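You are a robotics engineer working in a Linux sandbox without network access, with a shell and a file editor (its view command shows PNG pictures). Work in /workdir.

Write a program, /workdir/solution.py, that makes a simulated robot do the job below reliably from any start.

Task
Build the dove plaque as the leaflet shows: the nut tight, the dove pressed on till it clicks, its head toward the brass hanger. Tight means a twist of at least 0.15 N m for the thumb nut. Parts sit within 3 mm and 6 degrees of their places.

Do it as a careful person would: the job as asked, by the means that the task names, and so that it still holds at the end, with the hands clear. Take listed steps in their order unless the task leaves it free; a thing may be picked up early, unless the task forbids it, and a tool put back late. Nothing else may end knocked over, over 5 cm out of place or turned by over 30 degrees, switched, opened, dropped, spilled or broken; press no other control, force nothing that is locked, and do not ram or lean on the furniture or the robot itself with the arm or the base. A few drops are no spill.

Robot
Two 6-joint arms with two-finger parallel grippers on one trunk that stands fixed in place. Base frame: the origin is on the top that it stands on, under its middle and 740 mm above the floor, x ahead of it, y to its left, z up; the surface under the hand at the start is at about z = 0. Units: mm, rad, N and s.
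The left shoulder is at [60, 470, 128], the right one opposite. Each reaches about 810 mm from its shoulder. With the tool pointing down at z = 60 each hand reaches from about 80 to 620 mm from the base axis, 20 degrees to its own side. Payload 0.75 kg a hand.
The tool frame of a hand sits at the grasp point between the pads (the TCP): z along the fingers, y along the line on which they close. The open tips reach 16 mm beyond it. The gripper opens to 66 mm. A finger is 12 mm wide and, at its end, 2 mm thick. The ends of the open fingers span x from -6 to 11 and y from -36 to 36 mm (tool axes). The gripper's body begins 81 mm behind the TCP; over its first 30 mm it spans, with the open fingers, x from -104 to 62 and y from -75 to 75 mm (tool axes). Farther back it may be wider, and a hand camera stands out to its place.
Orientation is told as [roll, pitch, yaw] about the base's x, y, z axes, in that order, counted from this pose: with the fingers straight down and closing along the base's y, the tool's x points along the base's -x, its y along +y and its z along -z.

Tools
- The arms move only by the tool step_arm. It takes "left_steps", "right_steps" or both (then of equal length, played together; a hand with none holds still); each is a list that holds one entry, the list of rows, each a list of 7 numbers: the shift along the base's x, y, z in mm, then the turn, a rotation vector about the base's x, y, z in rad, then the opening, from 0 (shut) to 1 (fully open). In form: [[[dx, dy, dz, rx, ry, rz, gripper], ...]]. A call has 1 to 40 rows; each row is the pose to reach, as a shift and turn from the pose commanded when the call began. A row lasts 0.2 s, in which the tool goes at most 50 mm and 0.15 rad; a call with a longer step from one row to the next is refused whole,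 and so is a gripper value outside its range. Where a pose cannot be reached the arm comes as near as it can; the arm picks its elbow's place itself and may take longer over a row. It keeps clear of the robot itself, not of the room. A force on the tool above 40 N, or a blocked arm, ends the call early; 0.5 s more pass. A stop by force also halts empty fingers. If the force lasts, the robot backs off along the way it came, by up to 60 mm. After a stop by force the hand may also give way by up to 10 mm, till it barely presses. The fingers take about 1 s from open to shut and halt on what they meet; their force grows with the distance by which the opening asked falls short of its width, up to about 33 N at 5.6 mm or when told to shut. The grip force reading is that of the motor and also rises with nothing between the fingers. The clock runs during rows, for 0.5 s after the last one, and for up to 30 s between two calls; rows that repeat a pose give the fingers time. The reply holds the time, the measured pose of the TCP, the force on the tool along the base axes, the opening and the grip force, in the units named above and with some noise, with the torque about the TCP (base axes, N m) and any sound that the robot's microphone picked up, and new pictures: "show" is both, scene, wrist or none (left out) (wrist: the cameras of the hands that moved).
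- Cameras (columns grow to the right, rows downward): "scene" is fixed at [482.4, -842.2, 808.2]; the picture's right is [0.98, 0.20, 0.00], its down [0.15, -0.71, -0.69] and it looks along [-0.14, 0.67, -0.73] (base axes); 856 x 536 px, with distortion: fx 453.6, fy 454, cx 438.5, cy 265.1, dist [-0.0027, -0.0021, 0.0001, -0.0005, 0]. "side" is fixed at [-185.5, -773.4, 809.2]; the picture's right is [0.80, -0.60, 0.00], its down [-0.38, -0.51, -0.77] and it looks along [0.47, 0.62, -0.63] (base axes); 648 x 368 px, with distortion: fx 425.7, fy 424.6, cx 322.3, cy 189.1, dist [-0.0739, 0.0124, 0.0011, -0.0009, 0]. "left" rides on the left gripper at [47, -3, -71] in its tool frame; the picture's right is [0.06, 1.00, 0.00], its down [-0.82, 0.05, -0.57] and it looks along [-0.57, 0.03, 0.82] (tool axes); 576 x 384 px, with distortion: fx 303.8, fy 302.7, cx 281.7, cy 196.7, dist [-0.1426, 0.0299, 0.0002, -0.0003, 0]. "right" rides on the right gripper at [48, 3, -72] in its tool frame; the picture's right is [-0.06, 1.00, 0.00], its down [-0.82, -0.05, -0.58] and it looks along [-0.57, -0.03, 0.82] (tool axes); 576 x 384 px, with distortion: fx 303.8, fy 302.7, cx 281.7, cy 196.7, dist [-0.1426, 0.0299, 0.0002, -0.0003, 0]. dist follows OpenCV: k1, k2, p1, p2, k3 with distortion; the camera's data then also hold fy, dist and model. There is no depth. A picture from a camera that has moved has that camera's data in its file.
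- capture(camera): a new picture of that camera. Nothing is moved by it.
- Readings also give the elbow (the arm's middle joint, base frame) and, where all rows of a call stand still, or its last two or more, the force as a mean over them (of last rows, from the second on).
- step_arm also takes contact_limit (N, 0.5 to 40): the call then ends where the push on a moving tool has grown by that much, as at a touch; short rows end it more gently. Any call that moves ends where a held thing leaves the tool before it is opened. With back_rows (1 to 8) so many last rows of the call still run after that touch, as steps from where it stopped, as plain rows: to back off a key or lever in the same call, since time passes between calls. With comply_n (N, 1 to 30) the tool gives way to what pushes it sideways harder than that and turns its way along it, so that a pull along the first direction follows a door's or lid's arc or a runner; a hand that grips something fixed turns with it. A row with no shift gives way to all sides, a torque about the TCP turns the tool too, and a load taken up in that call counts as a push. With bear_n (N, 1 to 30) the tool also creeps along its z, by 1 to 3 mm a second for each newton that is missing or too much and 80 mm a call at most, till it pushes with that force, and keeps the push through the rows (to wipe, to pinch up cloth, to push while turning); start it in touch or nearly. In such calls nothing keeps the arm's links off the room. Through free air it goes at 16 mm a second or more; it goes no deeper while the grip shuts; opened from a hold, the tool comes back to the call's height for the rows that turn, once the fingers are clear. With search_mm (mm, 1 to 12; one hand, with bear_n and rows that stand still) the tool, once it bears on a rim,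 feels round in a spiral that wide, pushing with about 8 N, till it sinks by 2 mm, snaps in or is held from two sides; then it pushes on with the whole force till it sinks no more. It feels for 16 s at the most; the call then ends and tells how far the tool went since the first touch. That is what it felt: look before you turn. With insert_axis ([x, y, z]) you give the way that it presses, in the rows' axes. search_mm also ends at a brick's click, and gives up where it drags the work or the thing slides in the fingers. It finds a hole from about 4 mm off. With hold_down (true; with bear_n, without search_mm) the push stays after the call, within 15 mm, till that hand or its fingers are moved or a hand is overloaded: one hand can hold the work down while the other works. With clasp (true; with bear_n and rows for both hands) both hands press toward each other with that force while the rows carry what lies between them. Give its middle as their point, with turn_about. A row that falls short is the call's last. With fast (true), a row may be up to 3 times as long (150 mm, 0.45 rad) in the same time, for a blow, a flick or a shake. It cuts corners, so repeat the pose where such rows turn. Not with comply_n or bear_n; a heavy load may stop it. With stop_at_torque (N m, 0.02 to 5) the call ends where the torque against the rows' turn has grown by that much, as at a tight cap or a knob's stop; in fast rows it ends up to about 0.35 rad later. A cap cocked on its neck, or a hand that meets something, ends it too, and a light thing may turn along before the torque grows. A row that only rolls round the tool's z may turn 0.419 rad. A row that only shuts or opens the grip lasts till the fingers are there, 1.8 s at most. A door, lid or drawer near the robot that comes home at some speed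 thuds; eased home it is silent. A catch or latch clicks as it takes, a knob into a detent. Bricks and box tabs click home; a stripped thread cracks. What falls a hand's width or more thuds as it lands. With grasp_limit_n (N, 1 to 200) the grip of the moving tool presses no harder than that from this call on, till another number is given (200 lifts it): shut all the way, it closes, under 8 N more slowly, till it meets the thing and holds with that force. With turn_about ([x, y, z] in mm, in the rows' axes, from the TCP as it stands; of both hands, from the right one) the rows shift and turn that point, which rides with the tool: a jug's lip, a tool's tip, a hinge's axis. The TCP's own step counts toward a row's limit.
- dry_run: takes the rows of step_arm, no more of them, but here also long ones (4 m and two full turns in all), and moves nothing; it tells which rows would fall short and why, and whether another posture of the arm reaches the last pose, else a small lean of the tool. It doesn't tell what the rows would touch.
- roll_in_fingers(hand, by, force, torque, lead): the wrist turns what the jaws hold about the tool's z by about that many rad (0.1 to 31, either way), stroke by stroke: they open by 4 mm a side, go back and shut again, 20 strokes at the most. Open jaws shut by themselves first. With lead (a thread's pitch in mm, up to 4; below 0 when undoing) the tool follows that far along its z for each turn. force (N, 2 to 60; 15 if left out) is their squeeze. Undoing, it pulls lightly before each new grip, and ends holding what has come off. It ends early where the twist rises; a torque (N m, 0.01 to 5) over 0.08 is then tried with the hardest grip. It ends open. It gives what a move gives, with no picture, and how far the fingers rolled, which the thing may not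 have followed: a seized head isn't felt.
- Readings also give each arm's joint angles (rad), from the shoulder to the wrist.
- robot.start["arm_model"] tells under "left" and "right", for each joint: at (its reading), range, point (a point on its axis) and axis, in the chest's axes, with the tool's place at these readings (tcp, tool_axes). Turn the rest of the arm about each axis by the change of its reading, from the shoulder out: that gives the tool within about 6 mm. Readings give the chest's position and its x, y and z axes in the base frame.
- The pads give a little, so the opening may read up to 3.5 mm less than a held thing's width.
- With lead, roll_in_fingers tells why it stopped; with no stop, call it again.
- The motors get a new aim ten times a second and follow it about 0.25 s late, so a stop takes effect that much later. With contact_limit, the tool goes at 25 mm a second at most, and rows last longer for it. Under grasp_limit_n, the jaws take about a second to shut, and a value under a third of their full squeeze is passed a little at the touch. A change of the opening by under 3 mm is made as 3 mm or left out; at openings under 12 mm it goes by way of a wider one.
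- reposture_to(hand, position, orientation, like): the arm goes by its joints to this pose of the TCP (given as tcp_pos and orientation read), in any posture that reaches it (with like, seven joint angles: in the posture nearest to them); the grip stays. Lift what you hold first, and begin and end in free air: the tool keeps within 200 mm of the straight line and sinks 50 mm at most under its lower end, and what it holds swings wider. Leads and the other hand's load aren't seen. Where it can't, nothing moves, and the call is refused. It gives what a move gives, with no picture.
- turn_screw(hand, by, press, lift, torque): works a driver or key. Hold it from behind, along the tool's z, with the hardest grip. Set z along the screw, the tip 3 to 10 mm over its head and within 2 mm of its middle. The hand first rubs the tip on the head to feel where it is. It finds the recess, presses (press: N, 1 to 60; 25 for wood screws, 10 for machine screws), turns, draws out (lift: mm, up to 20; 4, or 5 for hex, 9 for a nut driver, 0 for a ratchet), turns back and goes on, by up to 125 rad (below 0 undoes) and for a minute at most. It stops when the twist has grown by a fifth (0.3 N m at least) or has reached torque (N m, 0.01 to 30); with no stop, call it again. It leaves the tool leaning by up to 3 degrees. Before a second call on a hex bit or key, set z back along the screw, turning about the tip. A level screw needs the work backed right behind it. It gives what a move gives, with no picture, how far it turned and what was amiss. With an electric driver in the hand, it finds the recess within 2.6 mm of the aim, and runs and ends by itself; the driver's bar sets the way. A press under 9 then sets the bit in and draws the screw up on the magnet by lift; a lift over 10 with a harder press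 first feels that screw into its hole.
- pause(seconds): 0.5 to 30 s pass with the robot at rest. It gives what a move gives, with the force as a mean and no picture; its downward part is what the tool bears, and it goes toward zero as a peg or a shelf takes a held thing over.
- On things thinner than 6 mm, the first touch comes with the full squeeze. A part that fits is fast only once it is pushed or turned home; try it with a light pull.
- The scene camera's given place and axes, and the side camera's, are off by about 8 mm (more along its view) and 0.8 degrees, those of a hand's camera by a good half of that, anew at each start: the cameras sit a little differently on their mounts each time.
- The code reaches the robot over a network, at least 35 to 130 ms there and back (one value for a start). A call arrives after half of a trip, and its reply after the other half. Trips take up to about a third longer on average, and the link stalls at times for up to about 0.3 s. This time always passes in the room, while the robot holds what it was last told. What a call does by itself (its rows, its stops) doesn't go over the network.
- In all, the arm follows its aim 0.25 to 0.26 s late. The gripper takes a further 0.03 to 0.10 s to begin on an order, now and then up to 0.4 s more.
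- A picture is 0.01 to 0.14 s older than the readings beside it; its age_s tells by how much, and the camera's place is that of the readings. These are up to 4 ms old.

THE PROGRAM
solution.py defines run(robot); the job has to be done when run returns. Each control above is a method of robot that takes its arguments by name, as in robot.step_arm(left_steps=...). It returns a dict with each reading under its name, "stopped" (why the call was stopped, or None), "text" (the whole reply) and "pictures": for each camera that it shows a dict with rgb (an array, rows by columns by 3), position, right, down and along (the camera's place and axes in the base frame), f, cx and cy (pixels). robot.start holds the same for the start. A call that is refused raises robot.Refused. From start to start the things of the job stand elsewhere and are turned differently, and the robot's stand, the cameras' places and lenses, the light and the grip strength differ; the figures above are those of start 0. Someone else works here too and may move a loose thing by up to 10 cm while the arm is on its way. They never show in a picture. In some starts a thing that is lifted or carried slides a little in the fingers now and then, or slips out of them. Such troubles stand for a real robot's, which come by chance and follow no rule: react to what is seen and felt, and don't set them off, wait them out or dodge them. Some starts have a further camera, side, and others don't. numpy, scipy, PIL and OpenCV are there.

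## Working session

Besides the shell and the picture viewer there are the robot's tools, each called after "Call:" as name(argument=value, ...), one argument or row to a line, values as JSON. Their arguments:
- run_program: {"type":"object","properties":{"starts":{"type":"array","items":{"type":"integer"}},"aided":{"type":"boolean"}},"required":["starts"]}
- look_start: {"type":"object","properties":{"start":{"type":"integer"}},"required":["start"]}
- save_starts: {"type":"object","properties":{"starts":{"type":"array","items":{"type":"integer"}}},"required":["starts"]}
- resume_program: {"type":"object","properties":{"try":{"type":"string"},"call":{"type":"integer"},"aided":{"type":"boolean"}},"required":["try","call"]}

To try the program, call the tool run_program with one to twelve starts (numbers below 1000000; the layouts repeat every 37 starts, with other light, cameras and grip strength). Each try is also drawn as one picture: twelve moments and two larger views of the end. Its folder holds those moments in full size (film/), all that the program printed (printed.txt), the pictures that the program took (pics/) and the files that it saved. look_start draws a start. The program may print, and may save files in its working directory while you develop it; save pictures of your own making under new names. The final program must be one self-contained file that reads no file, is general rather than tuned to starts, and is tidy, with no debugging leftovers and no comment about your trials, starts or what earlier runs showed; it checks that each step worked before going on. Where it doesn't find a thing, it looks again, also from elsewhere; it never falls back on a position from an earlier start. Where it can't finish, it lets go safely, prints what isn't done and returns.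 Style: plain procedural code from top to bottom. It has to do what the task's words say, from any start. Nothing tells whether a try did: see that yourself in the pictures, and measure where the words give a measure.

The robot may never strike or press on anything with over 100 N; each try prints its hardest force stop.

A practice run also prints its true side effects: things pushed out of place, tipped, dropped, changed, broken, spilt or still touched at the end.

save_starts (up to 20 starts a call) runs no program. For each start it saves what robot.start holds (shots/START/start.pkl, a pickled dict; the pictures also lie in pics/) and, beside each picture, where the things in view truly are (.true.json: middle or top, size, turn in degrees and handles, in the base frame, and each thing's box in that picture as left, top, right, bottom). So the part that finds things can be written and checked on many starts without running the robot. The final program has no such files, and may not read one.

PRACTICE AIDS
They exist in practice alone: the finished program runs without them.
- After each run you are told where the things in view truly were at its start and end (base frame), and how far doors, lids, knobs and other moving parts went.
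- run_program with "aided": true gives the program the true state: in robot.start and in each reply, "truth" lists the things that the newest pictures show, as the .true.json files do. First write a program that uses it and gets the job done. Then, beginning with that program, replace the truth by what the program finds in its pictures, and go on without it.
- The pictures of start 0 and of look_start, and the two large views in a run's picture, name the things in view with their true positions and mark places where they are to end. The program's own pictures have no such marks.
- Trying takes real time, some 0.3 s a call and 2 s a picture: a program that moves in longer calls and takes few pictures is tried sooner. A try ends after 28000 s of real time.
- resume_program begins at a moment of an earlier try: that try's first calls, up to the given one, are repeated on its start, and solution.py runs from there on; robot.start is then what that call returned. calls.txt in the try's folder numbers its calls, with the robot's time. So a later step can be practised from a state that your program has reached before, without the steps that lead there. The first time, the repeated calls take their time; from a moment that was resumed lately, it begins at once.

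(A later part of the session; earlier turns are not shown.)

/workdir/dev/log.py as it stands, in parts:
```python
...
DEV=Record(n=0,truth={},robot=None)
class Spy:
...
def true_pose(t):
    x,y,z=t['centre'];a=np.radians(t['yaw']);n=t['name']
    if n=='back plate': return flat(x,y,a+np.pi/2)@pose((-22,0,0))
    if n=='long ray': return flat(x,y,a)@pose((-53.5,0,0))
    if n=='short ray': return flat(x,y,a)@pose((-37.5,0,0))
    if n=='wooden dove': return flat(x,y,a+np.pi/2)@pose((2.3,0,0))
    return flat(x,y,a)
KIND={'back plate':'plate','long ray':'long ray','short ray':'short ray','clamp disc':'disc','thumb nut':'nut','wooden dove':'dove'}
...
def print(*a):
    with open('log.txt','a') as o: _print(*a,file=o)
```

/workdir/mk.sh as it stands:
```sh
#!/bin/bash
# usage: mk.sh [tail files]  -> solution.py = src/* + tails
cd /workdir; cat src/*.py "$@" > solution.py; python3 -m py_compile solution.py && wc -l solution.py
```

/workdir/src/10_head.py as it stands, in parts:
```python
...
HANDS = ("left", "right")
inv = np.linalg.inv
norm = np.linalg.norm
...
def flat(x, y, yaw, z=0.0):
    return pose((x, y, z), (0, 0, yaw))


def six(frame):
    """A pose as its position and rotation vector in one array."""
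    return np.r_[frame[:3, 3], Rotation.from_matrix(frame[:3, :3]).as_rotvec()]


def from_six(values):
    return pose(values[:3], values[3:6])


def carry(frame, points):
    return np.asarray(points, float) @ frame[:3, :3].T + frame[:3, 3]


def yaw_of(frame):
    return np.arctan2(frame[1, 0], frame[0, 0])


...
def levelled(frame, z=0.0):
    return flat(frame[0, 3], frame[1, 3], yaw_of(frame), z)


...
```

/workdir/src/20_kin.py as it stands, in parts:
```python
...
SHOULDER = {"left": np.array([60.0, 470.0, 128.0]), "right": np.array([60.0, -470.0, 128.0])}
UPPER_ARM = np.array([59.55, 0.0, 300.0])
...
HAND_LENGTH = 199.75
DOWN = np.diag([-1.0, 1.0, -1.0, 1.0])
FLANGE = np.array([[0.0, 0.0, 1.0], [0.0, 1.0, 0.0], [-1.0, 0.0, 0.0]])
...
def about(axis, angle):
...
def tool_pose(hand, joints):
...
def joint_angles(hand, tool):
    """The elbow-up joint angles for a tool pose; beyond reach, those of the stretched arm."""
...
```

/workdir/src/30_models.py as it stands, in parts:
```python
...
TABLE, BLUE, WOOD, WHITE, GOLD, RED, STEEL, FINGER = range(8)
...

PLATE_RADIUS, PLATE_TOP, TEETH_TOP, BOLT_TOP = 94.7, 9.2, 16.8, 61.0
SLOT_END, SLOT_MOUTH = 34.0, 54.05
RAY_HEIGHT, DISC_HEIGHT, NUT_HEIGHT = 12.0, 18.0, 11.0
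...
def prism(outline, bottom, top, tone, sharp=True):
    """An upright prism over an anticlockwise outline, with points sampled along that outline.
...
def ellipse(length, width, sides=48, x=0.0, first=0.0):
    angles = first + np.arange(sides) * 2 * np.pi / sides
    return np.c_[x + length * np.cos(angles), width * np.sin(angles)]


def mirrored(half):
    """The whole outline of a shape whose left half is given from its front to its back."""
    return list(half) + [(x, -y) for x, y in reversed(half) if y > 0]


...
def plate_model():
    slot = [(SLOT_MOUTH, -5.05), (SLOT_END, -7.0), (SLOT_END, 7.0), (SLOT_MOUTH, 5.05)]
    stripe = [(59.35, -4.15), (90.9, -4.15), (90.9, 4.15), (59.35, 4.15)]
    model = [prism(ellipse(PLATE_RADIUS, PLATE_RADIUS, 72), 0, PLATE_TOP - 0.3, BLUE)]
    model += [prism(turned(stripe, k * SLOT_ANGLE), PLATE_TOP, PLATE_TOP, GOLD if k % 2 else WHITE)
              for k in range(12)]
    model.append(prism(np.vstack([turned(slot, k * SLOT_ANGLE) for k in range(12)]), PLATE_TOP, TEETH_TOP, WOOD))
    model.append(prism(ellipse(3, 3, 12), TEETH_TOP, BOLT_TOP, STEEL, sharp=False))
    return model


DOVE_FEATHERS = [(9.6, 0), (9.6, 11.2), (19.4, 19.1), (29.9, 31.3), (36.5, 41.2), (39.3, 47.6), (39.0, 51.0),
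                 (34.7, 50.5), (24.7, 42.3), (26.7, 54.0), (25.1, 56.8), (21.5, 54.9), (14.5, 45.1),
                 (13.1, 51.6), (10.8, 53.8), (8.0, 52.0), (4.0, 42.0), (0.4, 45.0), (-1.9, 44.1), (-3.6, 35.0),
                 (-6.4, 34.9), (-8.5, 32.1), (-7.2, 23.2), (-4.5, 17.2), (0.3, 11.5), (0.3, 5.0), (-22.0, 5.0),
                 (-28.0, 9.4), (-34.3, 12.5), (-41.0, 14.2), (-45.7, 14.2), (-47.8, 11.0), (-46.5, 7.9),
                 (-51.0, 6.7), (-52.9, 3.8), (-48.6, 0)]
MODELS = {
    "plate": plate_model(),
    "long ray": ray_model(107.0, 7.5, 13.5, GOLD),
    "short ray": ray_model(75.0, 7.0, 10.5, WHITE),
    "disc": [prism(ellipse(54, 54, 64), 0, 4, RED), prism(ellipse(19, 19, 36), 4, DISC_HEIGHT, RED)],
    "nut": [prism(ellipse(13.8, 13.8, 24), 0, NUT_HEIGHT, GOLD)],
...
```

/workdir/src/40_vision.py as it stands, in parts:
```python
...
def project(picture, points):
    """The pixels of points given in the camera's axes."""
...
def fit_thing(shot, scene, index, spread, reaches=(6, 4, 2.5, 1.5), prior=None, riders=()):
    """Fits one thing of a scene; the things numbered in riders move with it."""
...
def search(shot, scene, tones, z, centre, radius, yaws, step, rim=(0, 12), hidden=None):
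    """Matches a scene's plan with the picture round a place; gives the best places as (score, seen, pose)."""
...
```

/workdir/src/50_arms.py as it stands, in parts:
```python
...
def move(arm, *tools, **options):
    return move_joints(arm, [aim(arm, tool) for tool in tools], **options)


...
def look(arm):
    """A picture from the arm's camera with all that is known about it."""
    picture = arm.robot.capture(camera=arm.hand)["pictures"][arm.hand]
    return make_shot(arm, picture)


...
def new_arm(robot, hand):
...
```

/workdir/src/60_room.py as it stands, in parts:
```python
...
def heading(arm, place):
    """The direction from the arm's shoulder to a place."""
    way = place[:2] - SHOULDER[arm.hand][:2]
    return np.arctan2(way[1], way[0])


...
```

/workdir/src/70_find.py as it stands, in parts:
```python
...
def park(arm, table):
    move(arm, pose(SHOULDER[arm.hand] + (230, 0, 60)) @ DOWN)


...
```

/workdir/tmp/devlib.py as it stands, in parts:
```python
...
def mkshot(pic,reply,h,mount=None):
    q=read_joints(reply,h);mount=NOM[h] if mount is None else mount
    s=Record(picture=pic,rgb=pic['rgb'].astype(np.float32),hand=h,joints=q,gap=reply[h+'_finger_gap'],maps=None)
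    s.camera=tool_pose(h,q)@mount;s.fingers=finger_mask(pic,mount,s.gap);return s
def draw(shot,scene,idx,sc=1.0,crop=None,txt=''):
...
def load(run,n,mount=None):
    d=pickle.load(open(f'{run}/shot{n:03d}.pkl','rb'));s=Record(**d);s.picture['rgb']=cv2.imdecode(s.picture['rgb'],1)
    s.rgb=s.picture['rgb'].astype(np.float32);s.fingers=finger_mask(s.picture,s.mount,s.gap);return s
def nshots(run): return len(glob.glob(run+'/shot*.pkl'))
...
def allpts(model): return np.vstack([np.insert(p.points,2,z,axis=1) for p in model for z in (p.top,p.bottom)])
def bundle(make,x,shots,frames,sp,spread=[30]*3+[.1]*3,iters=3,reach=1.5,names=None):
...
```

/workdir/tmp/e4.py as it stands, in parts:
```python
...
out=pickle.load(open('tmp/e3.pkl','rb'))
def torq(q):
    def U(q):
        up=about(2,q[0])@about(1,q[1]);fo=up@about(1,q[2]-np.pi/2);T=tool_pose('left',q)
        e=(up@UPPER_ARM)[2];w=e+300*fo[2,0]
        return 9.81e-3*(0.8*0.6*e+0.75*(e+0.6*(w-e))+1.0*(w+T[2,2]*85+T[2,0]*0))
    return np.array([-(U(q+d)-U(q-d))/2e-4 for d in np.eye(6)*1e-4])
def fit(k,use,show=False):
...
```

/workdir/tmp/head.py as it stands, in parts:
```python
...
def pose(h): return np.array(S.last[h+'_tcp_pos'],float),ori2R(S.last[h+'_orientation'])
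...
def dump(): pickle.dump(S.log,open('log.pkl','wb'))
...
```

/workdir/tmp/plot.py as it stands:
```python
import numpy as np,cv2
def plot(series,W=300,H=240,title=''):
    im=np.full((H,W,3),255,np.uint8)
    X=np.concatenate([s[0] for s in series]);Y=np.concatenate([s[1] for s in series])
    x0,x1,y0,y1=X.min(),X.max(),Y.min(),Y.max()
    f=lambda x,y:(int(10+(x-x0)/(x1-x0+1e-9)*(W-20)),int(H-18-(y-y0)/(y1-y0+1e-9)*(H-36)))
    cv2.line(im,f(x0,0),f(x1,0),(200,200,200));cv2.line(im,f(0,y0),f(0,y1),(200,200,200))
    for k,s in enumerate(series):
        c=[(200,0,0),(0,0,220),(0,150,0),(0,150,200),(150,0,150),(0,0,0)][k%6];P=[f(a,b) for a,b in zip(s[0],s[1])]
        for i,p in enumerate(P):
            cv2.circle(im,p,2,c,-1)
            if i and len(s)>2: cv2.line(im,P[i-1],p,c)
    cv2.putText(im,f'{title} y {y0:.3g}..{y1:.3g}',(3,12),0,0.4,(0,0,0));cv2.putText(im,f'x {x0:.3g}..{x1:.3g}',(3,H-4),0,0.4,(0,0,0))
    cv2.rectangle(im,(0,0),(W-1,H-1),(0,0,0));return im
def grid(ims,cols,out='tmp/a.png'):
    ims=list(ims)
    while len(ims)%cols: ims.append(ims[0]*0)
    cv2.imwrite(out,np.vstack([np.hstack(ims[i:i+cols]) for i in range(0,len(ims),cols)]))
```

View /workdir/tmp/a.png

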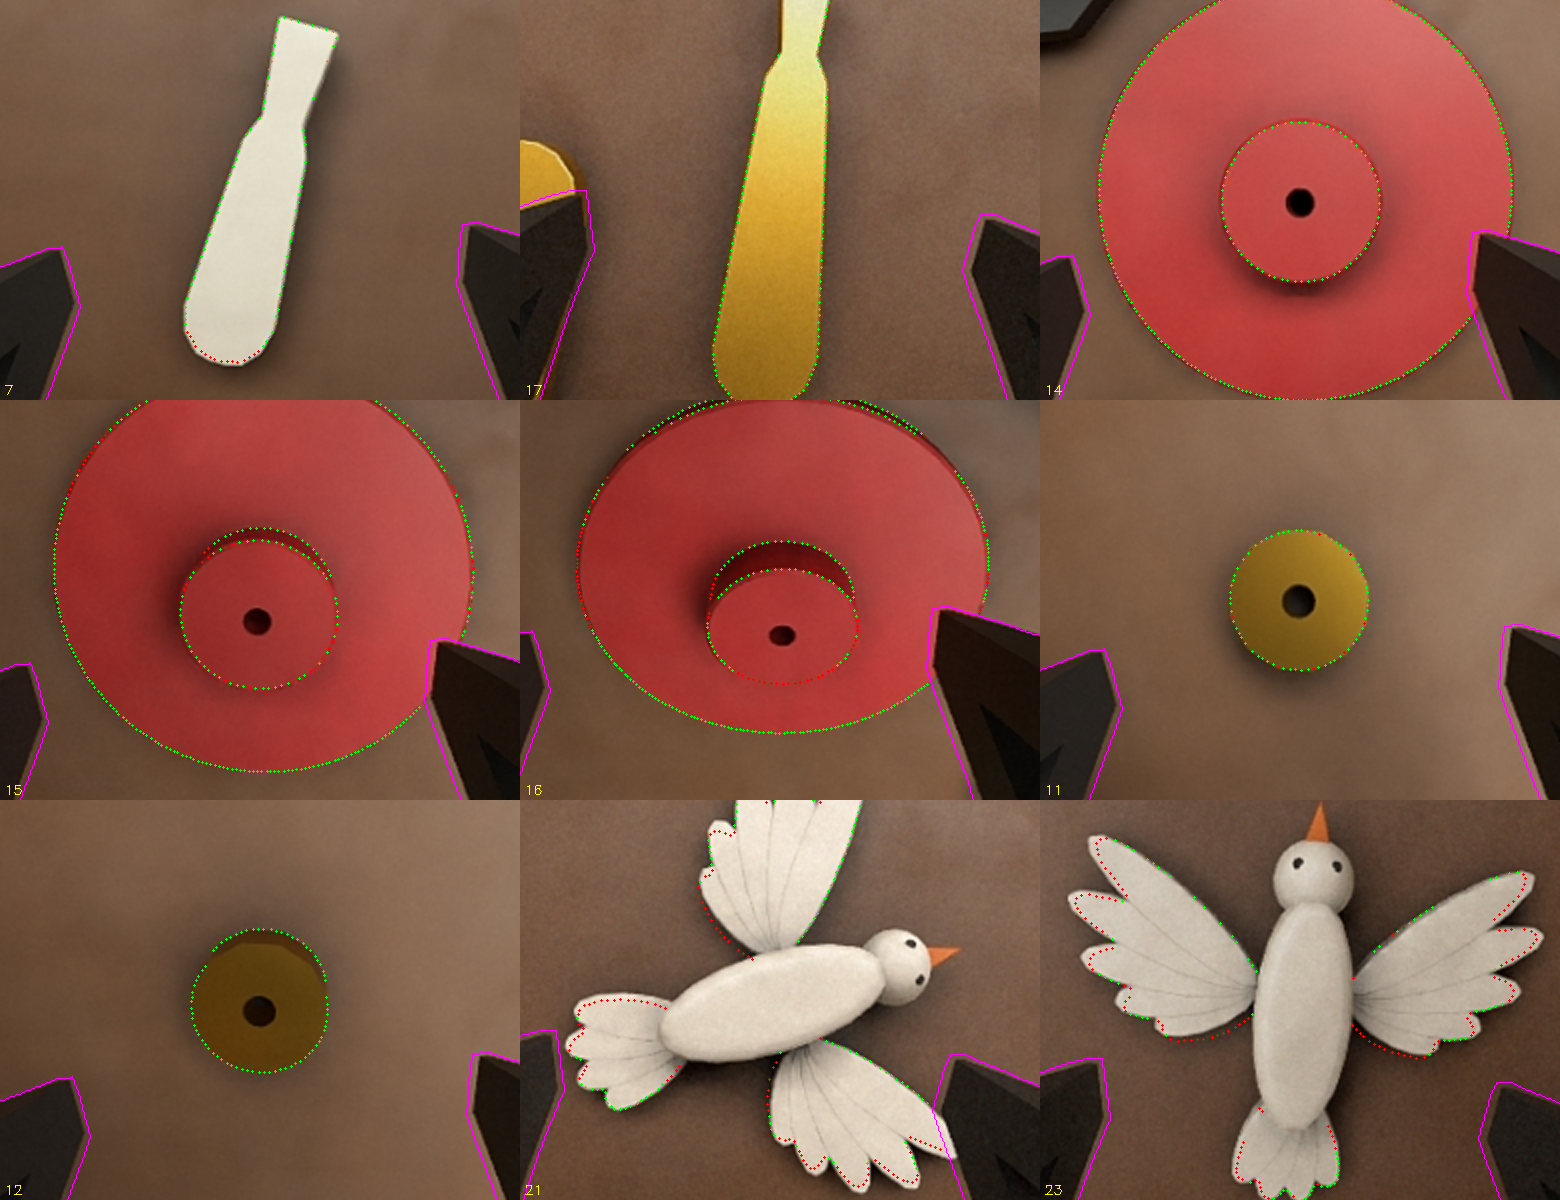

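```bash
cd /workdir && cat > dev/exp6.py <<'EOF'

def run(robot):
    robot=Spy(robot)
    arms=[new_arm(robot,h) for h in HANDS]
    things=[Record(kind=KIND[t['name']],frame=true_pose(t)) for t in DEV.truth]
    table=Record(plate=things[0].frame,loose=things[1:],fitted=[])
    for arm in arms: park(arm,table)
    for arm,s in zip(arms,(1,-1)):
        a=heading(arm,table.plate[:3,3])
        for r,z,lean,roll in ((150,150,.5,0),(200,120,.3,.1),(250,200,.5,-.5),(260,110,.1,0),(300,280,.3,.6),(330,100,0,0),(400,110,0,.5),(460,130,0,1.5),(450,150,0,2.8),(560,150,0,2.),(585,130,0,.7),(560,150,0,-1.5),(450,150,0,-2.8),(400,200,.5,-1.5),(330,150,.7,0)):
            DEV.tag='plate';T=pose(SHOULDER[arm.hand]*(1,1,0),(0,0,a))@pose((r,0,z),(0,-lean,0))@DOWN@flat(0,0,roll)
            move(arm,T);look(arm)
        park(arm,table)
        for t in things[1:]:
            c=carry(t.frame,(37*('ray' in t.kind),0,0));r=norm(c[:2]-SHOULDER[arm.hand][:2])
            if c[1]*s<150 or c[0]>450 or norm(c[:2])<250: continue
            for z,roll in ((100,0),(90,1.3)):
                DEV.tag=t.kind;move(arm,pose(SHOULDER[arm.hand]*(1,1,0),(0,0,heading(arm,c)))@pose((max(r,200),0,z+60*(r<170)))@DOWN@flat(0,0,roll+1.2*(r<170)));look(arm)
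        park(arm,table)
    arm=arms[1]
    for name,T in [(f'base r{r} roll{roll} lean{lean}',pose(SHOULDER['right']*(1,1,0),(0,0,.5))@pose((r,0,20),(0,lean,0))@DOWN@flat(0,0,roll)) for r in (120,150,180,210) for roll in (0,1.5,2.9) for lean in (0,.3,.6)]+[(f'pole x{x} yaw{yaw}',flat(x,0,yaw,30)@DOWN) for x in (60,100,130,160) for yaw in (0,1.57,3.0)]:
        base=tool_pose('right',arm.joints+arm.lead);row=[*(T[:3,3]-base[:3,3]).tolist(),*six(T@inv(base))[3:].tolist(),.6]
        try: print(name,joint_angles('right',T),robot.dry_run(right_steps=[[row]])['text'][:300])
        except Exception as e: print(name,e)
EOF
./mk.sh dev/log.py dev/exp6.py
```

```text
883 solution.py
```

Call:
run_program(
  starts=[27,11],
  aided=true,
)

```text
start 27: the program ran to its end; ended at 148 s after 158 calls; force stops 0; side effects: none; picture: runs/013_start27/film.png
truly, at the start (base frame, mm): back plate middle [236.0, -13.0, 31.0], turned -102.0 degrees; long ray middle [48.0, 105.0, 6.0], turned -145.0 degrees; long ray middle [80.0, 329.0, 6.0], turned -26.0 degrees; long ray middle [235.0, 318.0, 6.0], turned 1.0 degrees; long ray middle [369.0, 138.0, 6.0], turned -150.0 degrees; long ray middle [401.0, 325.0, 6.0], turned -36.0 degrees; long ray middle [281.0, 254.0, 6.0], turned 177.0 degrees; short ray middle [340.0, -177.0, 6.0], turned -18.0 degrees; short ray middle [-44.0, -158.0, 6.0], turned -52.0 degrees; short ray middle [325.0, -451.0, 6.0], turned 83.0 degrees; short ray middle [252.0, -186.0, 6.0], turned 105.0 degrees; short ray middle [33.0, -346.0, 6.0], turned -11.0 degrees; short ray middle [472.0, -285.0, 6.0], turned 2.0 degrees; clamp disc middle [209.0, -371.0, 9.0], turned 97.0 degrees; thumb nut middle [160.0, -248.0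, 6.0], turned -113.0 degrees; wooden dove middle [446.0, 464.0, 9.0], turned 23.0 degrees
truly, at the end (base frame, mm): back plate middle [236.0, -13.0, 31.0], turned -102.0 degrees; long ray middle [48.0, 105.0, 6.0], turned -145.0 degrees; long ray middle [80.0, 329.0, 6.0], turned -26.0 degrees; long ray middle [235.0, 318.0, 6.0], turned 1.0 degrees; long ray middle [369.0, 138.0, 6.0], turned -150.0 degrees; long ray middle [401.0, 325.0, 6.0], turned -36.0 degrees; long ray middle [281.0, 254.0, 6.0], turned 177.0 degrees; short ray middle [340.0, -177.0, 6.0], turned -18.0 degrees; short ray middle [-44.0, -158.0, 6.0], turned -52.0 degrees; short ray middle [325.0, -451.0, 6.0], turned 83.0 degrees; short ray middle [252.0, -186.0, 6.0], turned 105.0 degrees; short ray middle [33.0, -346.0, 6.0], turned -11.0 degrees; short ray middle [472.0, -285.0, 6.0], turned 2.0 degrees; clamp disc middle [209.0, -371.0, 9.0], turned 97.0 degrees; thumb nut middle [160.0, -248.0, 6.0], turned -113.0 degrees; wooden dove middle [446.0, 464.0, 9.0], turned 23.0 degrees

start 11: the program ran to its end; ended at 140 s after 146 calls; force stops 0; side effects: none; picture: runs/013_start11/film.png
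truly, at the start (base frame, mm): back plate middle [212.0, 25.0, 31.0], turned 84.0 degrees; long ray middle [170.0, 192.0, 6.0], turned 14.0 degrees; long ray middle [187.0, 258.0, 6.0], turned 14.0 degrees; long ray middle [25.0, 210.0, 6.0], turned 99.0 degrees; long ray middle [389.0, 312.0, 6.0], turned 117.0 degrees; long ray middle [438.0, 109.0, 6.0], turned -115.0 degrees; long ray middle [304.0, 293.0, 6.0], turned 147.0 degrees; short ray middle [567.0, -175.0, 6.0], turned -11.0 degrees; short ray middle [204.0, -170.0, 6.0], turned 43.0 degrees; short ray middle [469.0, -193.0, 6.0], turned -125.0 degrees; short ray middle [355.0, -159.0, 6.0], turned 20.0 degrees; short ray middle [441.0, -54.0, 6.0], turned -116.0 degrees; short ray middle [325.0, -303.0, 6.0], turned -142.0 degrees; clamp disc middle [491.0, -421.0, 9.0], turned 160.0 degrees; thumb nut middle [436.0, -314.0, 6.0], turned 110.0 degrees; wooden dove middle [277.0, 437.0, 9.0], turned -48.0 degrees
truly, at the end (base frame, mm): back plate middle [212.0, 25.0, 31.0], turned 84.0 degrees; long ray middle [170.0, 192.0, 6.0], turned 14.0 degrees; long ray middle [187.0, 258.0, 6.0], turned 14.0 degrees; long ray middle [25.0, 210.0, 6.0], turned 99.0 degrees; long ray middle [389.0, 312.0, 6.0], turned 117.0 degrees; long ray middle [438.0, 109.0, 6.0], turned -115.0 degrees; long ray middle [304.0, 293.0, 6.0], turned 147.0 degrees; short ray middle [567.0, -175.0, 6.0], turned -11.0 degrees; short ray middle [204.0, -170.0, 6.0], turned 43.0 degrees; short ray middle [469.0, -193.0, 6.0], turned -125.0 degrees; short ray middle [355.0, -159.0, 6.0], turned 20.0 degrees; short ray middle [441.0, -54.0, 6.0], turned -116.0 degrees; short ray middle [325.0, -303.0, 6.0], turned -142.0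 degrees; clamp disc middle [491.0, -421.0, 9.0], turned 160.0 degrees; thumb nut middle [436.0, -314.0, 6.0], turned 110.0 degrees; wooden dove middle [277.0, 437.0, 9.0], turned -48.0 degrees
```

```bash
cd /workdir && cut -c1-190 runs/013_start27/log.txt | sed 's/\[.*\]//' | awk '{k=$0; sub(/^[a-z]+ [^ ]+ [^ ]+ (lean[^ ]+)?/,"",k); a[k]=a[k] "|" $2" "$3" "$4} END{for(k in a) print k": "a[k]"\n"}' | cut -c1-900
cat > tmp/e10.py <<'EOF'
__name__='x'
exec(open('tmp/e4.py').read())
np.set_printoptions(precision=1)
old=out;out={}
for st in (27,11):
    run=f'runs/013_start{st}'
    for h in HANDS: out[(run,h)]=[(q,M,F@pose((0,0,-1.2)),I,Tp,n) for q,M,F,I,Tp,n in []]
    for rr in (run,f'runs/009_start{st}'):
      for n in range(2,nshots(rr)):
        sh=load(rr,n);t=[t for t in sh.truth if t['name']=='back plate']
        if not t: continue
        Tp=true_pose(t[0])
        if norm(sh.camera[:3,3]-Tp[:3,3])>480: continue
        pl=search(sh,[(MODELS['plate'],np.eye(4))],[BLUE],8,Tp[:2,3],90,yaw_of(Tp)+np.radians([-9,-6,-3,0,3,6,9]),2)
        if not pl: continue
        f=fit_thing(sh,[(MODELS['plate'],inv(sh.camera)@pl[0][2])],0,[30]*3+[.1]*3,(7,7,7,5,3,1.5,1.5))
        if f.share>0.8 and f.count>150: out[(run,sh.hand)].append((sh.joints,sh.mount,f.frame,f.information,Tp,n))
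pickle.dump(out,open('tmp/e10.pkl','wb'))
for k in out:
    print(len(out[k]))
    for use in ('','c','g','b','cb','gb','cgbs'): fit(k,use,use in('cb','gb'))
EOF
python3 tmp/e10.py | cut -c1-170
```

```text
  right hand would fall short: row 1 (row 1: the arm would meet the robot's body; short by 15.0 mm and 0.087 rad; no clear posture rea: |r150 roll1.5 lean0.6

 right hand would fall short: row 1 (row 1: the arm would meet the robot's body; short by 49.0 mm and 0.14 rad; no clear posture reaches the l: |x60 yaw1.57 right

  right hand would fall short: row 1 (row 1: the arm would meet the robot's body; short by 70.0 mm and 0.768 rad; no clear postu: |r120 roll2.9 lean0.6

  right hand would fall short: row 1 (row 1: the arm would meet the robot's body; short by 69.0 mm and 0.314 rad; no clear posture: |r120 roll1.5 lean0

  every row is in reach: |r120 roll0 lean0.6|r150 roll0 lean0|r150 roll0 lean0.3|r150 roll0 lean0.6|r150 roll2.9 lean0.3|r150 roll2.9 lean0.6|r180 roll0 lean0|r180 roll0 lean0.3|r180 roll0 lean0.6|r180 roll1.5 lean0|r180 roll1.5 lean0.3|r180 roll1.5 lean0.6|r180 roll2.9 lean0|r180 roll2.9 lean0.3|r180 roll2.9 lean0.6|r210 roll0 lean0|r210 roll0 lean0.3|r210 roll0 lean0.6|r210 roll1.5 lean0|r210 roll1.5 lean0.3|r210 roll1.5 lean0.6|r210 roll2.9 lean0|r210 roll2.9 lean0.3|r210 roll2.9 lean0.6

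 every row is in reach: |x100 yaw0 every|x100 yaw1.57 every|x130 yaw0 every|x130 yaw1.57 every|x130 yaw3.0 every|x160 yaw0 every|x160 yaw1.57 every|x160 yaw3.0 every

  right hand would fall short: row 1 (row 1: the arm would meet the robot's body; short by 35.0 mm and 0.157 rad; no clear postu: |r150 roll1.5 lean0.3

  right hand would fall short: row 1 (row 1: the arm would meet the robot's body; short by 64.0 mm and 0.297 rad; no clear postu: |r120 roll1.5 lean0.3

  right hand would fall short: row 1 (row 1: the arm would meet the robot's body; short by 4.0 mm and 0.017 rad; another posture o: |r120 roll0 lean0.3

 right hand would fall short: row 1 (row 1: the arm would meet the robot's body; short by 19.0 mm and 0.105 rad; no clear posture reache: |x100 yaw3.0 right

 right hand would fall short: row 1 (row 1: the arm would meet the robot's body; short by 70.0 mm and 0.384 rad; no clear posture reaches: |x60 yaw3.0 right

  right hand would fall short: row 1 (row 1: the arm would meet the robot's body; short by 47.0 mm and 0.227 rad; no clear posture: |r150 roll1.5 lean0

  right hand would fall short: row 1 (row 1: the arm would meet the robot's body; short by 72.0 mm and 0.785 rad; no clear postu: |r120 roll2.9 lean0.3

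 right hand would fall short: row 1 (row 1: the arm would meet the robot's body; short by 20.0 mm and 0.0 rad; no clear posture reaches the last : |x60 yaw0 right

  right hand would fall short: row 1 (row 1: the arm would meet the robot's body; short by 60.0 mm and 0.314 rad; no clear postu: |r120 roll1.5 lean0.6

  right hand would fall short: row 1 (row 1: the arm would meet the robot's body; short by 28.0 mm and 0.07 rad; no clear posture re: |r120 roll0 lean0

  right hand would fall short: row 1 (row 1: the arm would meet the robot's body; short by 45.0 mm and 0.524 rad; another posture : |r150 roll2.9 lean0

  right hand would fall short: row 1 (row 1: the arm would meet the robot's body; short by 75.0 mm and 0.82 rad; no clear posture : |r120 roll2.9 lean0

40
start27 l  cost 793 rms [0.5 0.8 0.6 2.6 2.1 1. ]
start27 l c cost 680 rms [0.5 0.8 0.5 2.5 1.9 1. ]
start27 l g cost 360 rms [0.2 0.5 0.3 2.4 2.2 1.5]
start27 l b cost 758 rms [0.5 0.8 0.6 2.6 2.2 1. ]
start27 l cb cost 647 rms [0.4 0.7 0.5 2.6 1.9 1.1]
    off [ 12.1  -7.3  24.1 -43.1 -17.4 -24.4] mount [ 0.5  0.3 -0.6] [ 4.8 -2.6 -2.4] plate [ 0. -0.  0. -0.] 
    c [-0.  -0.2 -3.5 -1.3  5.1 -0. ] b [-0.6  2.9  0.8] [ 2.   0.5 -0. ]
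start27 l gb cost 340 rms [0.2 0.5 0.3 2.4 2.1 1.5]
    off [ 19.3  -8.7  -3.8 -42.2 -16.4 -24.2] mount [ 0.4  0.1 -0.1] [ 4.9 -2.2 -2.1] plate [ 0. -0. -0. -0.] g [6.  7.4 6.8 0.8 3.3 0.2] b [-0.4  2.   1.8] [-0.8  0.3 -0
start27 l cgbs cost 334 rms [0.2 0.5 0.3 2.3 2.1 1.5]
41
start27 r  cost 1433 rms [0.7 0.7 0.8 3.6 4.1 1.6]
start27 r c cost 1284 rms [0.6 0.7 0.8 3.8 4.1 1.6]
start27 r g cost 921 rms [0.5 0.5 0.7 4.  4.3 1.6]
start27 r b cost 928 rms [0.4 0.8 0.8 4.  2.9 1.2]
start27 r cb cost 745 rms [0.3 0.7 0.7 4.2 2.9 1.2]
    off [ 18.1 -17.8  11.  -40.5 -27.5   7. ] mount [-0.1  0.5 -1.7] [-3.3  3.7  2.8] plate [0.  0.  0.  0.1] 
    c [  0.   -0.2  -3.4 -11.8  -0.2  -0. ] b [-5.2 -1.4 -6.2] [-13.   12.2  -0. ]
start27 r gb cost 461 rms [0.2 0.5 0.5 4.4 2.7 1.1]
    off [ 10.1 -16.6 -15.8 -40.8 -27.1   6.7] mount [-0.1 -0.5 -0.1] [-3.1  3.5  2.6] plate [0.  0.  0.  0.1] g [6.9 7.9 6.4 5.2 3.3 0.1] b [-4.9 -0.4 -3.3] [-8.4 10.7 -0
start27 r cgbs cost 331 rms [0.2 0.4 0.4 4.4 2.6 1.2]
39
start11 l  cost 1167 rms [0.7 0.6 0.9 1.8 2.2 1.9]
start11 l c cost 928 rms [0.7 0.5 0.7 1.7 2.  1.8]
start11 l g cost 631 rms [0.5 0.3 0.6 1.8 2.  1.8]
start11 l b cost 1113 rms [0.7 0.6 0.9 1.9 2.1 1.8]
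start11 l cb cost 877 rms [0.6 0.5 0.7 1.8 1.9 1.8]
    off [-11.6  -7.2  29.5  34.8 -28.  -16.4] mount [-0.4  0.5 -1.1] [0.2 5.  3.3] plate [-0. -0. -0.  0.] 
    c [ 0.  -0.1 -5.5 -7.7  4.7 -0. ] b [-4.6 -0.6 -1.2] [ 3.5  4.  -0. ]
start11 l gb cost 576 rms [0.5 0.3 0.6 1.8 1.9 1.8]
    off [ -7.   -6.4 -11.   35.  -26.5 -15.5] mount [-0.3 -0.7  0.8] [0.5 4.6 3. ] plate [-0. -0. -0. -0.] g [3.8 8.3 7.7 0.7 2.8 0.2] b [-4.8 -0.6  1.1] [ 2.   3.4 -0. ]
start11 l cgbs cost 509 rms [0.5 0.3 0.5 2.1 1.9 1.7]
39
start11 r  cost 955 rms [0.4 0.7 0.8 2.7 4.2 1.9]
start11 r c cost 801 rms [0.4 0.6 0.7 2.8 4.  1.9]
start11 r g cost 578 rms [0.4 0.4 0.5 3.  4.  1.9]
start11 r b cost 883 rms [0.4 0.7 0.8 2.7 4.  1.9]
start11 r cb cost 726 rms [0.4 0.6 0.7 2.9 3.9 1.9]
    off [  3.3  -4.2  16.1  -1.8   4.5 -62. ] mount [ 0.7  0.2 -0.9] [-2.5 -2.5 -3.1] plate [ 0.  -0.  -0.   0.1] 
    c [ 0.  -0.3 -4.  -8.6  2.4  0. ] b [ 1.2 -1.8 -4. ] [-8.6 -0.6  0. ]
start11 r gb cost 516 rms [0.3 0.4 0.5 3.  3.6 1.9]
    off [ -1.1   0.2 -16.9  -2.2   4.1 -62. ] mount [ 0.8 -0.4 -0.1] [-2.7 -2.7 -3.1] plate [ 0. -0. -0.  0.] g [3.7 6.4 7.2 4.7 4.3 0.2] b [ 1.4 -1.1 -1.2] [-2.3 -2.7  0
start11 r cgbs cost 499 rms [0.3 0.4 0.5 3.  3.6 2. ]
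```

```bash
cd /workdir && cat > tmp/e11.py <<'EOF'
__name__='x'
exec(open('tmp/e4.py').read())
np.set_printoptions(precision=1)
out=pickle.load(open('tmp/e10.pkl','rb'))
def fk(h,q,l):
    upper=about(2,q[0])@about(0,l[5])@about(1,q[1]);fore=upper@about(0,l[6])@about(2,l[7])@about(1,q[2]-np.pi/2);T=np.eye(4)
    T[:3,:3]=fore@about(2,l[8])@about(0,q[3])@about(1,q[4])@about(2,l[9])@about(0,q[5])@FLANGE
    T[:3,3]=SHOULDER[h]+about(2,q[0])@(l[2],l[3],0)+upper@(UPPER_ARM*(1+l[0]/306))+fore[:,0]*(300+l[1])+T[:3,2]*(HAND_LENGTH+l[4]);return T
def fit(k,use,show=False):
    h=k[1];D=out[k];tq=[torq(d[0]) for d in D]
    W=[np.linalg.cholesky(inv(inv(d[3]+1e-9*np.eye(6))*0.5+np.diag([.2**2]*3+[.001**2]*3))).T for d in D]
    def res(x,raw=False):
        r=[];P=D[0][4]@flat(x[12],x[13],x[14],x[15])
        for (q,M,F,I,Tp,n),t,w in zip(D,tq,W):
            F=F.copy();F[:3,3]*=1+x[22];F[2,3]*=1+x[23]
            C=pose(SHOULDER[h])@from_six(x[24:30])@pose(-SHOULDER[h])@fk(h,q+x[:6]+x[16:22]*t,x[30:40])@M@from_six(x[6:12])
            e=six(inv(F)@inv(C)@P);r.append(e if raw else w@e)
        if raw: return np.array(r)
        return np.r_[np.concatenate(r),x/sp]
    u=lambda c:1 if c in use else 1e-5
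    sp=np.r_[[.05]*6,[1]*3,[.006]*3,.5,.5,.01,.3,[.01*u('c')]*6,.02*u('s'),.02*u('f'),np.array([5,5,5,.02,.02,1e-6])*u('b'),[3*u('l')]*4,1e-5,[.01*u('a')]*5]
    s=least_squares(lambda u:res(u*sp),np.zeros(40));x=s.x*sp;R=res(x,True)
    print(k[0][9:],h[0],use,'cost %.0f'%(2*s.cost),np.sqrt((R**2).mean(0))*[1,1,1,1000,1000,1000],*(['s',x[22:24]*1000] if 's' in use else []),*(['c',x[17:21]*1000] if 'c' in use else []),*(['b',x[24:27],x[27:29]*1000] if 'b' in use else []),*(['l',x[30:34]] if 'l' in use else []),*(['a',x[35:]*1000] if 'a' in use else []),*(['m',x[6:9]] if show else []))
for k in out:
    for use in ('s','sb','sfb','sbc','sbl','sba','bl'): fit(k,use,use=='sb')
EOF
python3 tmp/e11.py | cut -c1-170
```

```text
start27 l s cost 320 [0.2 0.3 0.3 2.1 2.3 0.9] s [-8.3  0. ]
start27 l sb cost 299 [0.2 0.4 0.3 2.1 2.2 0.9] s [-8.5  0. ] b [-0.4  1.8  0.2] [-2.8 -0.8] m [0.3 0.4 0.4]
start27 l sfb cost 293 [0.2 0.3 0.3 2.1 2.2 0.9] s [-9.1  2.2] b [-0.4  1.9  0.1] [-4.  -1.3]
start27 l sbc cost 286 [0.2 0.4 0.3 2.1 2.1 0.9] s [-8.1  0. ] c [-0.1 -1.1  0.8  0.5] b [-0.4  1.9 -0. ] [-3.  -1.2]
start27 l sbl cost 297 [0.2 0.3 0.3 2.1 2.2 0.9] s [-12.3   0. ] b [ 0.3  0.1 -0.3] [-3.2 -0.8] l [-1.2 -1.1 -0.1 -0.3]
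start27 l sba cost 288 [0.2 0.3 0.3 2.1 2.1 0.9] s [-8.5  0. ] b [-0.3  1.9  0.2] [-2.7 -1.1] a [-1.7 -1.1  0.6  1.3  2.8]
start27 l bl cost 305 [0.2 0.4 0.3 2.1 2.2 0.9] b [-1.6  5.9  1.3] [-3.1 -0.8] l [ 2.6  2.6 -0.1 -0.3]
start27 r s cost 783 [0.5 0.4 0.5 3.8 4.1 1.5] s [-9.  0.]
start27 r sb cost 355 [0.2 0.4 0.4 4.  2.6 1.2] s [-8.6  0. ] b [-4.2  0.6 -0.6] [-4.9  9.3] m [-0.1 -0.6  0.9]
start27 r sfb cost 347 [0.3 0.4 0.4 4.  2.5 1.2] s [-9.2  2.3] b [-4.2  0.5 -0.8] [-4.  9.]
start27 r sbc cost 318 [0.2 0.4 0.4 4.1 2.5 1.1] s [-8.  0.] c [ 0.  -1.3 -5.5 -2.2] b [-4.   0.9 -2. ] [-7.2 10.1]
start27 r sbl cost 331 [0.2 0.4 0.4 4.  2.5 1.2] s [-15.3   0. ] b [-3.   3.7 -1.4] [-4.6  9.2] l [-2.2 -1.4 -0.7  0.2]
start27 r sba cost 322 [0.2 0.4 0.4 4.  2.4 1.1] s [-8.4  0. ] b [-4.2  0.6 -0.6] [-4.8  8.4] a [ 1.2 -0.2 -1.5  0.4 -0.1]
start27 r bl cost 343 [0.2 0.4 0.4 4.  2.5 1.2] b [-5.4 -3.3  0.5] [-4.7  9.3] l [ 2.5  3.2 -0.8  0.2]
start11 l s cost 689 [0.5 0.3 0.6 1.8 2.1 1.7] s [-8.6  0. ]
start11 l sb cost 638 [0.5 0.3 0.6 1.7 2.1 1.7] s [-8.5  0. ] b [-4.5 -1.3  0.8] [-2.8  1.5] m [-0.4 -0.5  1.2]
start11 l sfb cost 627 [0.5 0.3 0.6 1.7 2.1 1.7] s [-9.4  2.9] b [-4.5 -1.1  0.6] [-4.5  0.8]
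start11 l sbc cost 576 [0.5 0.3 0.5 1.5 2.1 1.7] s [-7.5  0. ] c [-0.1 -2.7 -3.7 -0.4] b [-4.4 -1.3 -0.4] [-2.   1.7]
start11 l sbl cost 585 [0.5 0.3 0.5 1.7 2.1 1.7] s [-19.3   0. ] b [-2.1 -7.  -0.5] [-2.1  1.7] l [-3.4 -2.2 -2.2 -0.1]
start11 l sba cost 597 [0.4 0.3 0.6 1.5 2.2 1.6] s [-8.5  0. ] b [-4.2 -1.1  0.9] [-3.9  2.2] a [ 0.7 -1.1  2.3  1.3  1.3]
start11 l bl cost 604 [0.5 0.3 0.6 1.7 2.1 1.7] b [-5.5  1.5  1.9] [-2.   1.7] l [ 2.5  3.6 -2.3 -0. ]
start11 r s cost 608 [0.4 0.4 0.5 2.7 4.2 1.9] s [-7.9  0. ]
start11 r sb cost 519 [0.4 0.3 0.5 2.6 3.3 1.8] s [-8.6  0. ] b [ 1.4 -0.  -1.1] [ 7.1 -6.5] m [ 0.7 -0.5  0.9]
start11 r sfb cost 505 [0.4 0.3 0.4 2.5 3.3 1.8] s [-9.7  3.1] b [ 1.4 -0.2 -1.4] [ 9.  -7.3]
start11 r sbc cost 479 [0.3 0.3 0.4 2.7 3.2 1.9] s [-8.  0.] c [-0.4 -1.5 -2.6 -0.2] b [ 1.1 -0.8 -1.1] [ 8.6 -7.2]
start11 r sbl cost 509 [0.3 0.3 0.5 2.6 3.4 1.8] s [-16.   0.] b [ 3.1  3.8 -1.9] [ 6.8 -6.2] l [-2.4 -1.9 -0.7  0.6]
start11 r sba cost 487 [0.3 0.3 0.4 2.6 3.5 1.8] s [-8.4  0. ] b [ 1.3 -0.  -1. ] [ 2.  -8.4] a [ 5.6  0.4 -1.1 -1.  -2.2]
start11 r bl cost 522 [0.4 0.3 0.5 2.6 3.4 1.8] b [ 0.4 -3.9  0.1] [ 6.3 -6. ] l [ 2.5  2.9 -0.8  0.6]
```

```bash
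cd /workdir && cat > tmp/e12.py <<'EOF'
exec(open('tmp/devlib.py').read())
import json
from collections import Counter
c=Counter()
for s in range(37):
    for t in json.load(open(f'shots/{s}/pics/000_scene.true.json'))['things']: c[(t['name'],tuple(t['size']),tuple(t['foot_top_z']))]+=1
print(c)
for n in (20,50):
    for t in load('runs/011_start27',n).truth:
        if t['centre'][2]>10: print(t)
EOF
python3 tmp/e12.py
```

```text
Counter({('long ray', (107.0, 27.0, 12.0), (0.0, 12.0)): 222, ('short ray', (75.0, 21.0, 12.0), (0.0, 12.0)): 222, ('back plate', (190.0, 234.0, 61.0), (0.0, 61.0)): 37, ('clamp disc', (108.0, 108.0, 18.0), (0.0, 18.0)): 37, ('thumb nut', (28.0, 28.0, 11.0), (0.0, 11.0)): 37, ('wooden dove', (115.0, 101.0, 18.0), (0.0, 19.0)): 37})
{'name': 'back plate', 'centre': [235.0, -12.0, 31.0], 'size': [190.0, 234.0, 61.0], 'yaw': -102.0, 'tilt': 0, 'foot_top_z': [0.0, 61.0]}
{'name': 'long ray', 'centre': [297.0, 20.0, 15.0], 'size': [107.0, 27.0, 12.0], 'yaw': 18.0, 'tilt': 0, 'foot_top_z': [9.0, 21.0]}
{'name': 'back plate', 'centre': [235.0, -12.0, 31.0], 'size': [190.0, 234.0, 61.0], 'yaw': -102.0, 'tilt': 0, 'foot_top_z': [0.0, 61.0]}
{'name': 'long ray', 'centre': [296.0, 20.0, 15.0], 'size': [107.0, 27.0, 12.0], 'yaw': 18.0, 'tilt': 0, 'foot_top_z': [9.0, 21.0]}
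{'name': 'long ray', 'centre': [140.0, 58.0, 15.0], 'size': [107.0, 27.0, 12.0], 'yaw': 136.0, 'tilt': 10, 'foot_top_z': [-1.0, 31.0]}
{'name': 'long ray', 'centre': [249.0, 79.0, 16.0], 'size': [107.0, 27.0, 12.0], 'yaw': 60.0, 'tilt': 170, 'foot_top_z': [0.0, 31.0]}
{'name': 'short ray', 'centre': [283.0, -22.0, 15.0], 'size': [75.0, 21.0, 12.0], 'yaw': -12.0, 'tilt': 0, 'foot_top_z': [9.0, 21.0]}
```

```bash
cd /workdir && python3 - <<'EOF'
s=open('src/30_models.py').read()
s=s.replace("94.7, 9.2, 16.8, 61.0","93.9, 9.0, 16.5, 61.0").replace("34.0, 54.05","33.7, 53.6").replace("59.35,","58.85,").replace("90.9,","90.1,").replace("4.15","4.1").replace("5.05","5.0").replace("-7.0), (SLOT_END, 7.0","-6.95), (SLOT_END, 6.95")
open('src/30_models.py','w').write(s)
EOF
cat > tmp/b3.py <<'EOF'
exec(open('tmp/devlib.py').read())
SP=np.r_[0.025,0.015,0.015,0.04,0.03,0.04,.7,.7,.7,.006,.006,.006,4,4,3,.006,.006]
def cam(h,q,M,x): return pose(SHOULDER[h]+x[12:15],(*x[15:17],0))@pose(-SHOULDER[h])@tool_pose(h,q+x[:6])@M@from_six(x[6:12])
def cal(h,D,known=True):
    W=[np.linalg.cholesky(inv(inv(d[3]+1e-9*np.eye(6))*0.5+np.diag([.3**2]*3+[.0015**2]*3))).T for d in D]
    sp=np.r_[SP,[.4,.4,.01] if known else [30,30,.1]]
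    def res(u):
        x=u*sp;P=D[0][4]@flat(*x[17:]);r=[u]
        for (q,M,F,I,Tp,n),w in zip(D,W):
            F=F.copy();F[:3,3]*=.9915;r.append(w@six(inv(F@pose((0,0,.12)))@inv(cam(h,q,M,x))@P))
        return np.concatenate(r)
    return least_squares(res,np.zeros(20)).x*sp
out=pickle.load(open('tmp/e10.pkl','rb'))
X={(int(k[0][-2:]),k[1]):cal(k[1],D) for k,D in out.items()}
ALL=[]
for st in (27,11):
    for n in range(2,nshots(f'runs/013_start{st}')):
        s=load(f'runs/013_start{st}',n);s.camera=cam(s.hand,s.joints,s.mount,X[st,s.hand]);s.st=st;ALL.append(s)
for i,(tag,h,r,l) in enumerate(pickle.load(open('runs/004_start27/log.pkl','rb'))[:28]):
    M=out['runs/013_start27',h][0][1];s=mkshot(r['pictures'][h],l,h,M);s.camera=cam(h,s.joints,M,X[27,h]);s.truth=r['truth'];s.n=100+i;s.st=27;ALL.append(s)
def collect(kind,sp,dmax=260):
    shots=[];frames=[];E=[]
    for s in ALL:
        for t in s.truth:
            T=true_pose(t)
            if KIND[t['name']]!=kind or norm((inv(s.camera)@T)[:3,3])>dmax: continue
            f=fit_thing(s,[(MODELS[kind],inv(s.camera)@T)],0,sp)
            if f.count>35 and f.share>.3: shots.append(s);frames.append(inv(s.camera)@levelled(s.camera@f.frame));E.append(six(inv(T)@s.camera@f.frame))
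    print(kind,len(E),np.mean(E,0),np.std(E,0));return shots,frames
ims=[]
def show(m,shots,frames,w=130,sc=2):
    for s,F in zip(shots,frames):
        c=project(s.picture,carry(F,allpts(m).mean(0))).astype(int);hh=int(w*100/130);c=np.clip(c,(w,hh),(576-w,384-hh))
        ims.append(cv2.resize(draw(s,[(m,F)],[0],sc,(c[0]-w,c[1]-hh,c[0]+w,c[1]+hh),f'{s.n}'),(520,400)))
if __name__=='__main__':
    for k,x in X.items(): print(k,x[:6]*1000,x[6:9],x[12:15],x[15:17]*1000)
    sp=[10,10,.5,.004,.004,.2]
    for kind,x,tone in (('short ray',[75,6.5,20,4.5,26,7,64.5,10.5],WHITE),('long ray',[107,6.5,20,4.5,26,7.5,93.5,13.5],GOLD)):
        def make(x):
            Lg,we,xn,wn,xs,ws,xw,ww=x
            return [prism(mirrored([(xw+(Lg-xw)*np.cos(a),ww*np.sin(a)) for a in np.radians([0,30,60,90])]+[(xs,ws),(xn,wn),(0,we)]),0,12,tone)]
        sh,fr=collect(kind,sp);x=bundle(make,x,sh,fr,1.,sp,names='L we xn wn xs ws xw ww'.split())
    make=lambda x:[prism(ellipse(x[0],x[0],64),0,x[1],RED),prism(ellipse(x[2],x[2],36),x[1],x[3],RED)]
    sh,fr=collect('disc',sp);x=bundle(make,[54,4,19,18],sh,fr,2.,sp,reach=2.5,iters=6,names='R t r h'.split())
    make=lambda x:[prism(ellipse(x[0],x[0],24),0,x[1],GOLD)]
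    sh,fr=collect('nut',sp);x=bundle(make,[13.8,11],sh,fr,2.,sp,names='R h'.split())
    sh,fr=collect('dove',sp,300)
    F0=np.array(DOVE_FEATHERS)
    def make(x):
        F=x[1:].reshape(-1,2).copy();F[F0[:,1]==0,1]=0
        return [prism(mirrored(F.tolist()),0,x[0],WHITE)]+MODELS['dove'][1:]
    x=np.r_[5.5,F0.ravel()]
    for reach in (5,3,2,1.5): x=bundle(make,x,sh,fr,.7,sp,reach=reach,iters=2)
    print(x[0],[tuple(p) for p in np.round(x[1:].reshape(-1,2),1).tolist()]);show(make(x),sh[:6],fr[:6],150)
    pickle.dump(x,open('tmp/dove.pkl','wb'));grid(ims,3)
EOF
python3 tmp/b3.py
```

```text
(27, 'left') [ 11.75  -3.62   6.84 -42.66 -13.78 -23.2 ] [0.29 0.4  0.41] [-0.18  1.83 -0.05] [-2.81 -0.94]
(27, 'right') [ 18.42  -7.33  -7.18 -40.62 -24.67   6.62] [-0.1  -0.46  0.84] [-3.72  0.43 -0.88] [-3.82  8.71]
(11, 'left') [-12.51   0.91   3.31  34.91 -26.08 -16.34] [-0.32 -0.37  1.07] [-3.88 -0.99  0.41] [-2.88  1.35]
(11, 'right') [  3.23   8.99  -4.4   -2.12   8.63 -59.8 ] [ 0.55 -0.39  0.81] [ 1.06  0.07 -1.33] [ 5.22 -5.92]
short ray 54 [ 0.38 -0.31 -0.07 -0.    0.    0.  ] [1.13 1.48 0.11 0.   0.   0.01]
rms 0.21 share 0.89
L=75.16(0.08) we=6.34(0.04) xn=19.93(0.17) wn=4.36(0.04) xs=25.91(0.24) ws=6.90(0.04) xw=64.04(0.15) ww=10.39(0.02)
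long ray 55 [ 0.62  0.07 -0.16 -0.    0.   -0.  ] [1.17 0.8  0.15 0.   0.   0.01]
rms 0.19 share 0.95
L=106.38(0.11) we=6.04(0.05) xn=19.55(0.18) wn=4.08(0.05) xs=25.66(0.23) ws=7.14(0.04) xw=91.58(0.17) ww=13.09(0.03)
disc 12 [ 0.87 -2.43  0.86  0.    0.    0.02] [1.6  1.01 0.98 0.   0.   0.02]
rms 0.26 share 0.90
R=55.45(0.08) t=3.95(0.10) r=19.41(0.04) h=16.34(0.14)
nut 13 [-0.02  1.18 -0.07  0.   -0.    0.  ] [0.9  1.03 0.07 0.   0.   0.01]
rms 0.21 share 0.97
R=13.75(0.05) h=10.94(0.21)
dove 12 [-0.73 -0.14  0.13 -0.   -0.    0.  ] [0.65 0.29 0.11 0.   0.   0.01]
rms 0.55 share 0.82
rms 0.36 share 0.89
rms 0.29 share 0.90
rms 0.25 share 0.90
5.588558351379914 [(9.6, 0.0), (9.5, 11.3), (19.3, 19.5), (29.3, 31.6), (35.6, 41.7), (38.4, 48.6), (38.0, 52.0), (34.4, 51.7), (25.1, 44.4), (26.1, 54.3), (24.6, 57.3), (21.3, 56.0), (14.2, 46.1), (12.7, 52.2), (10.6, 54.5), (7.6, 52.6), (4.0, 43.2), (0.5, 46.3), (-2.5, 44.2), (-3.7, 35.8), (-6.5, 35.7), (-8.2, 32.3), (-6.6, 24.1), (-3.6, 18.0), (1.3, 12.1), (0.3, 5.0), (-21.4, 5.8), (-27.0, 10.0), (-34.1, 13.2), (-40.4, 14.7), (-45.6, 14.5), (-47.5, 11.5), (-45.6, 8.4), (-51.0, 7.0), (-52.8, 3.8), (-48.4, 0.0)]
```

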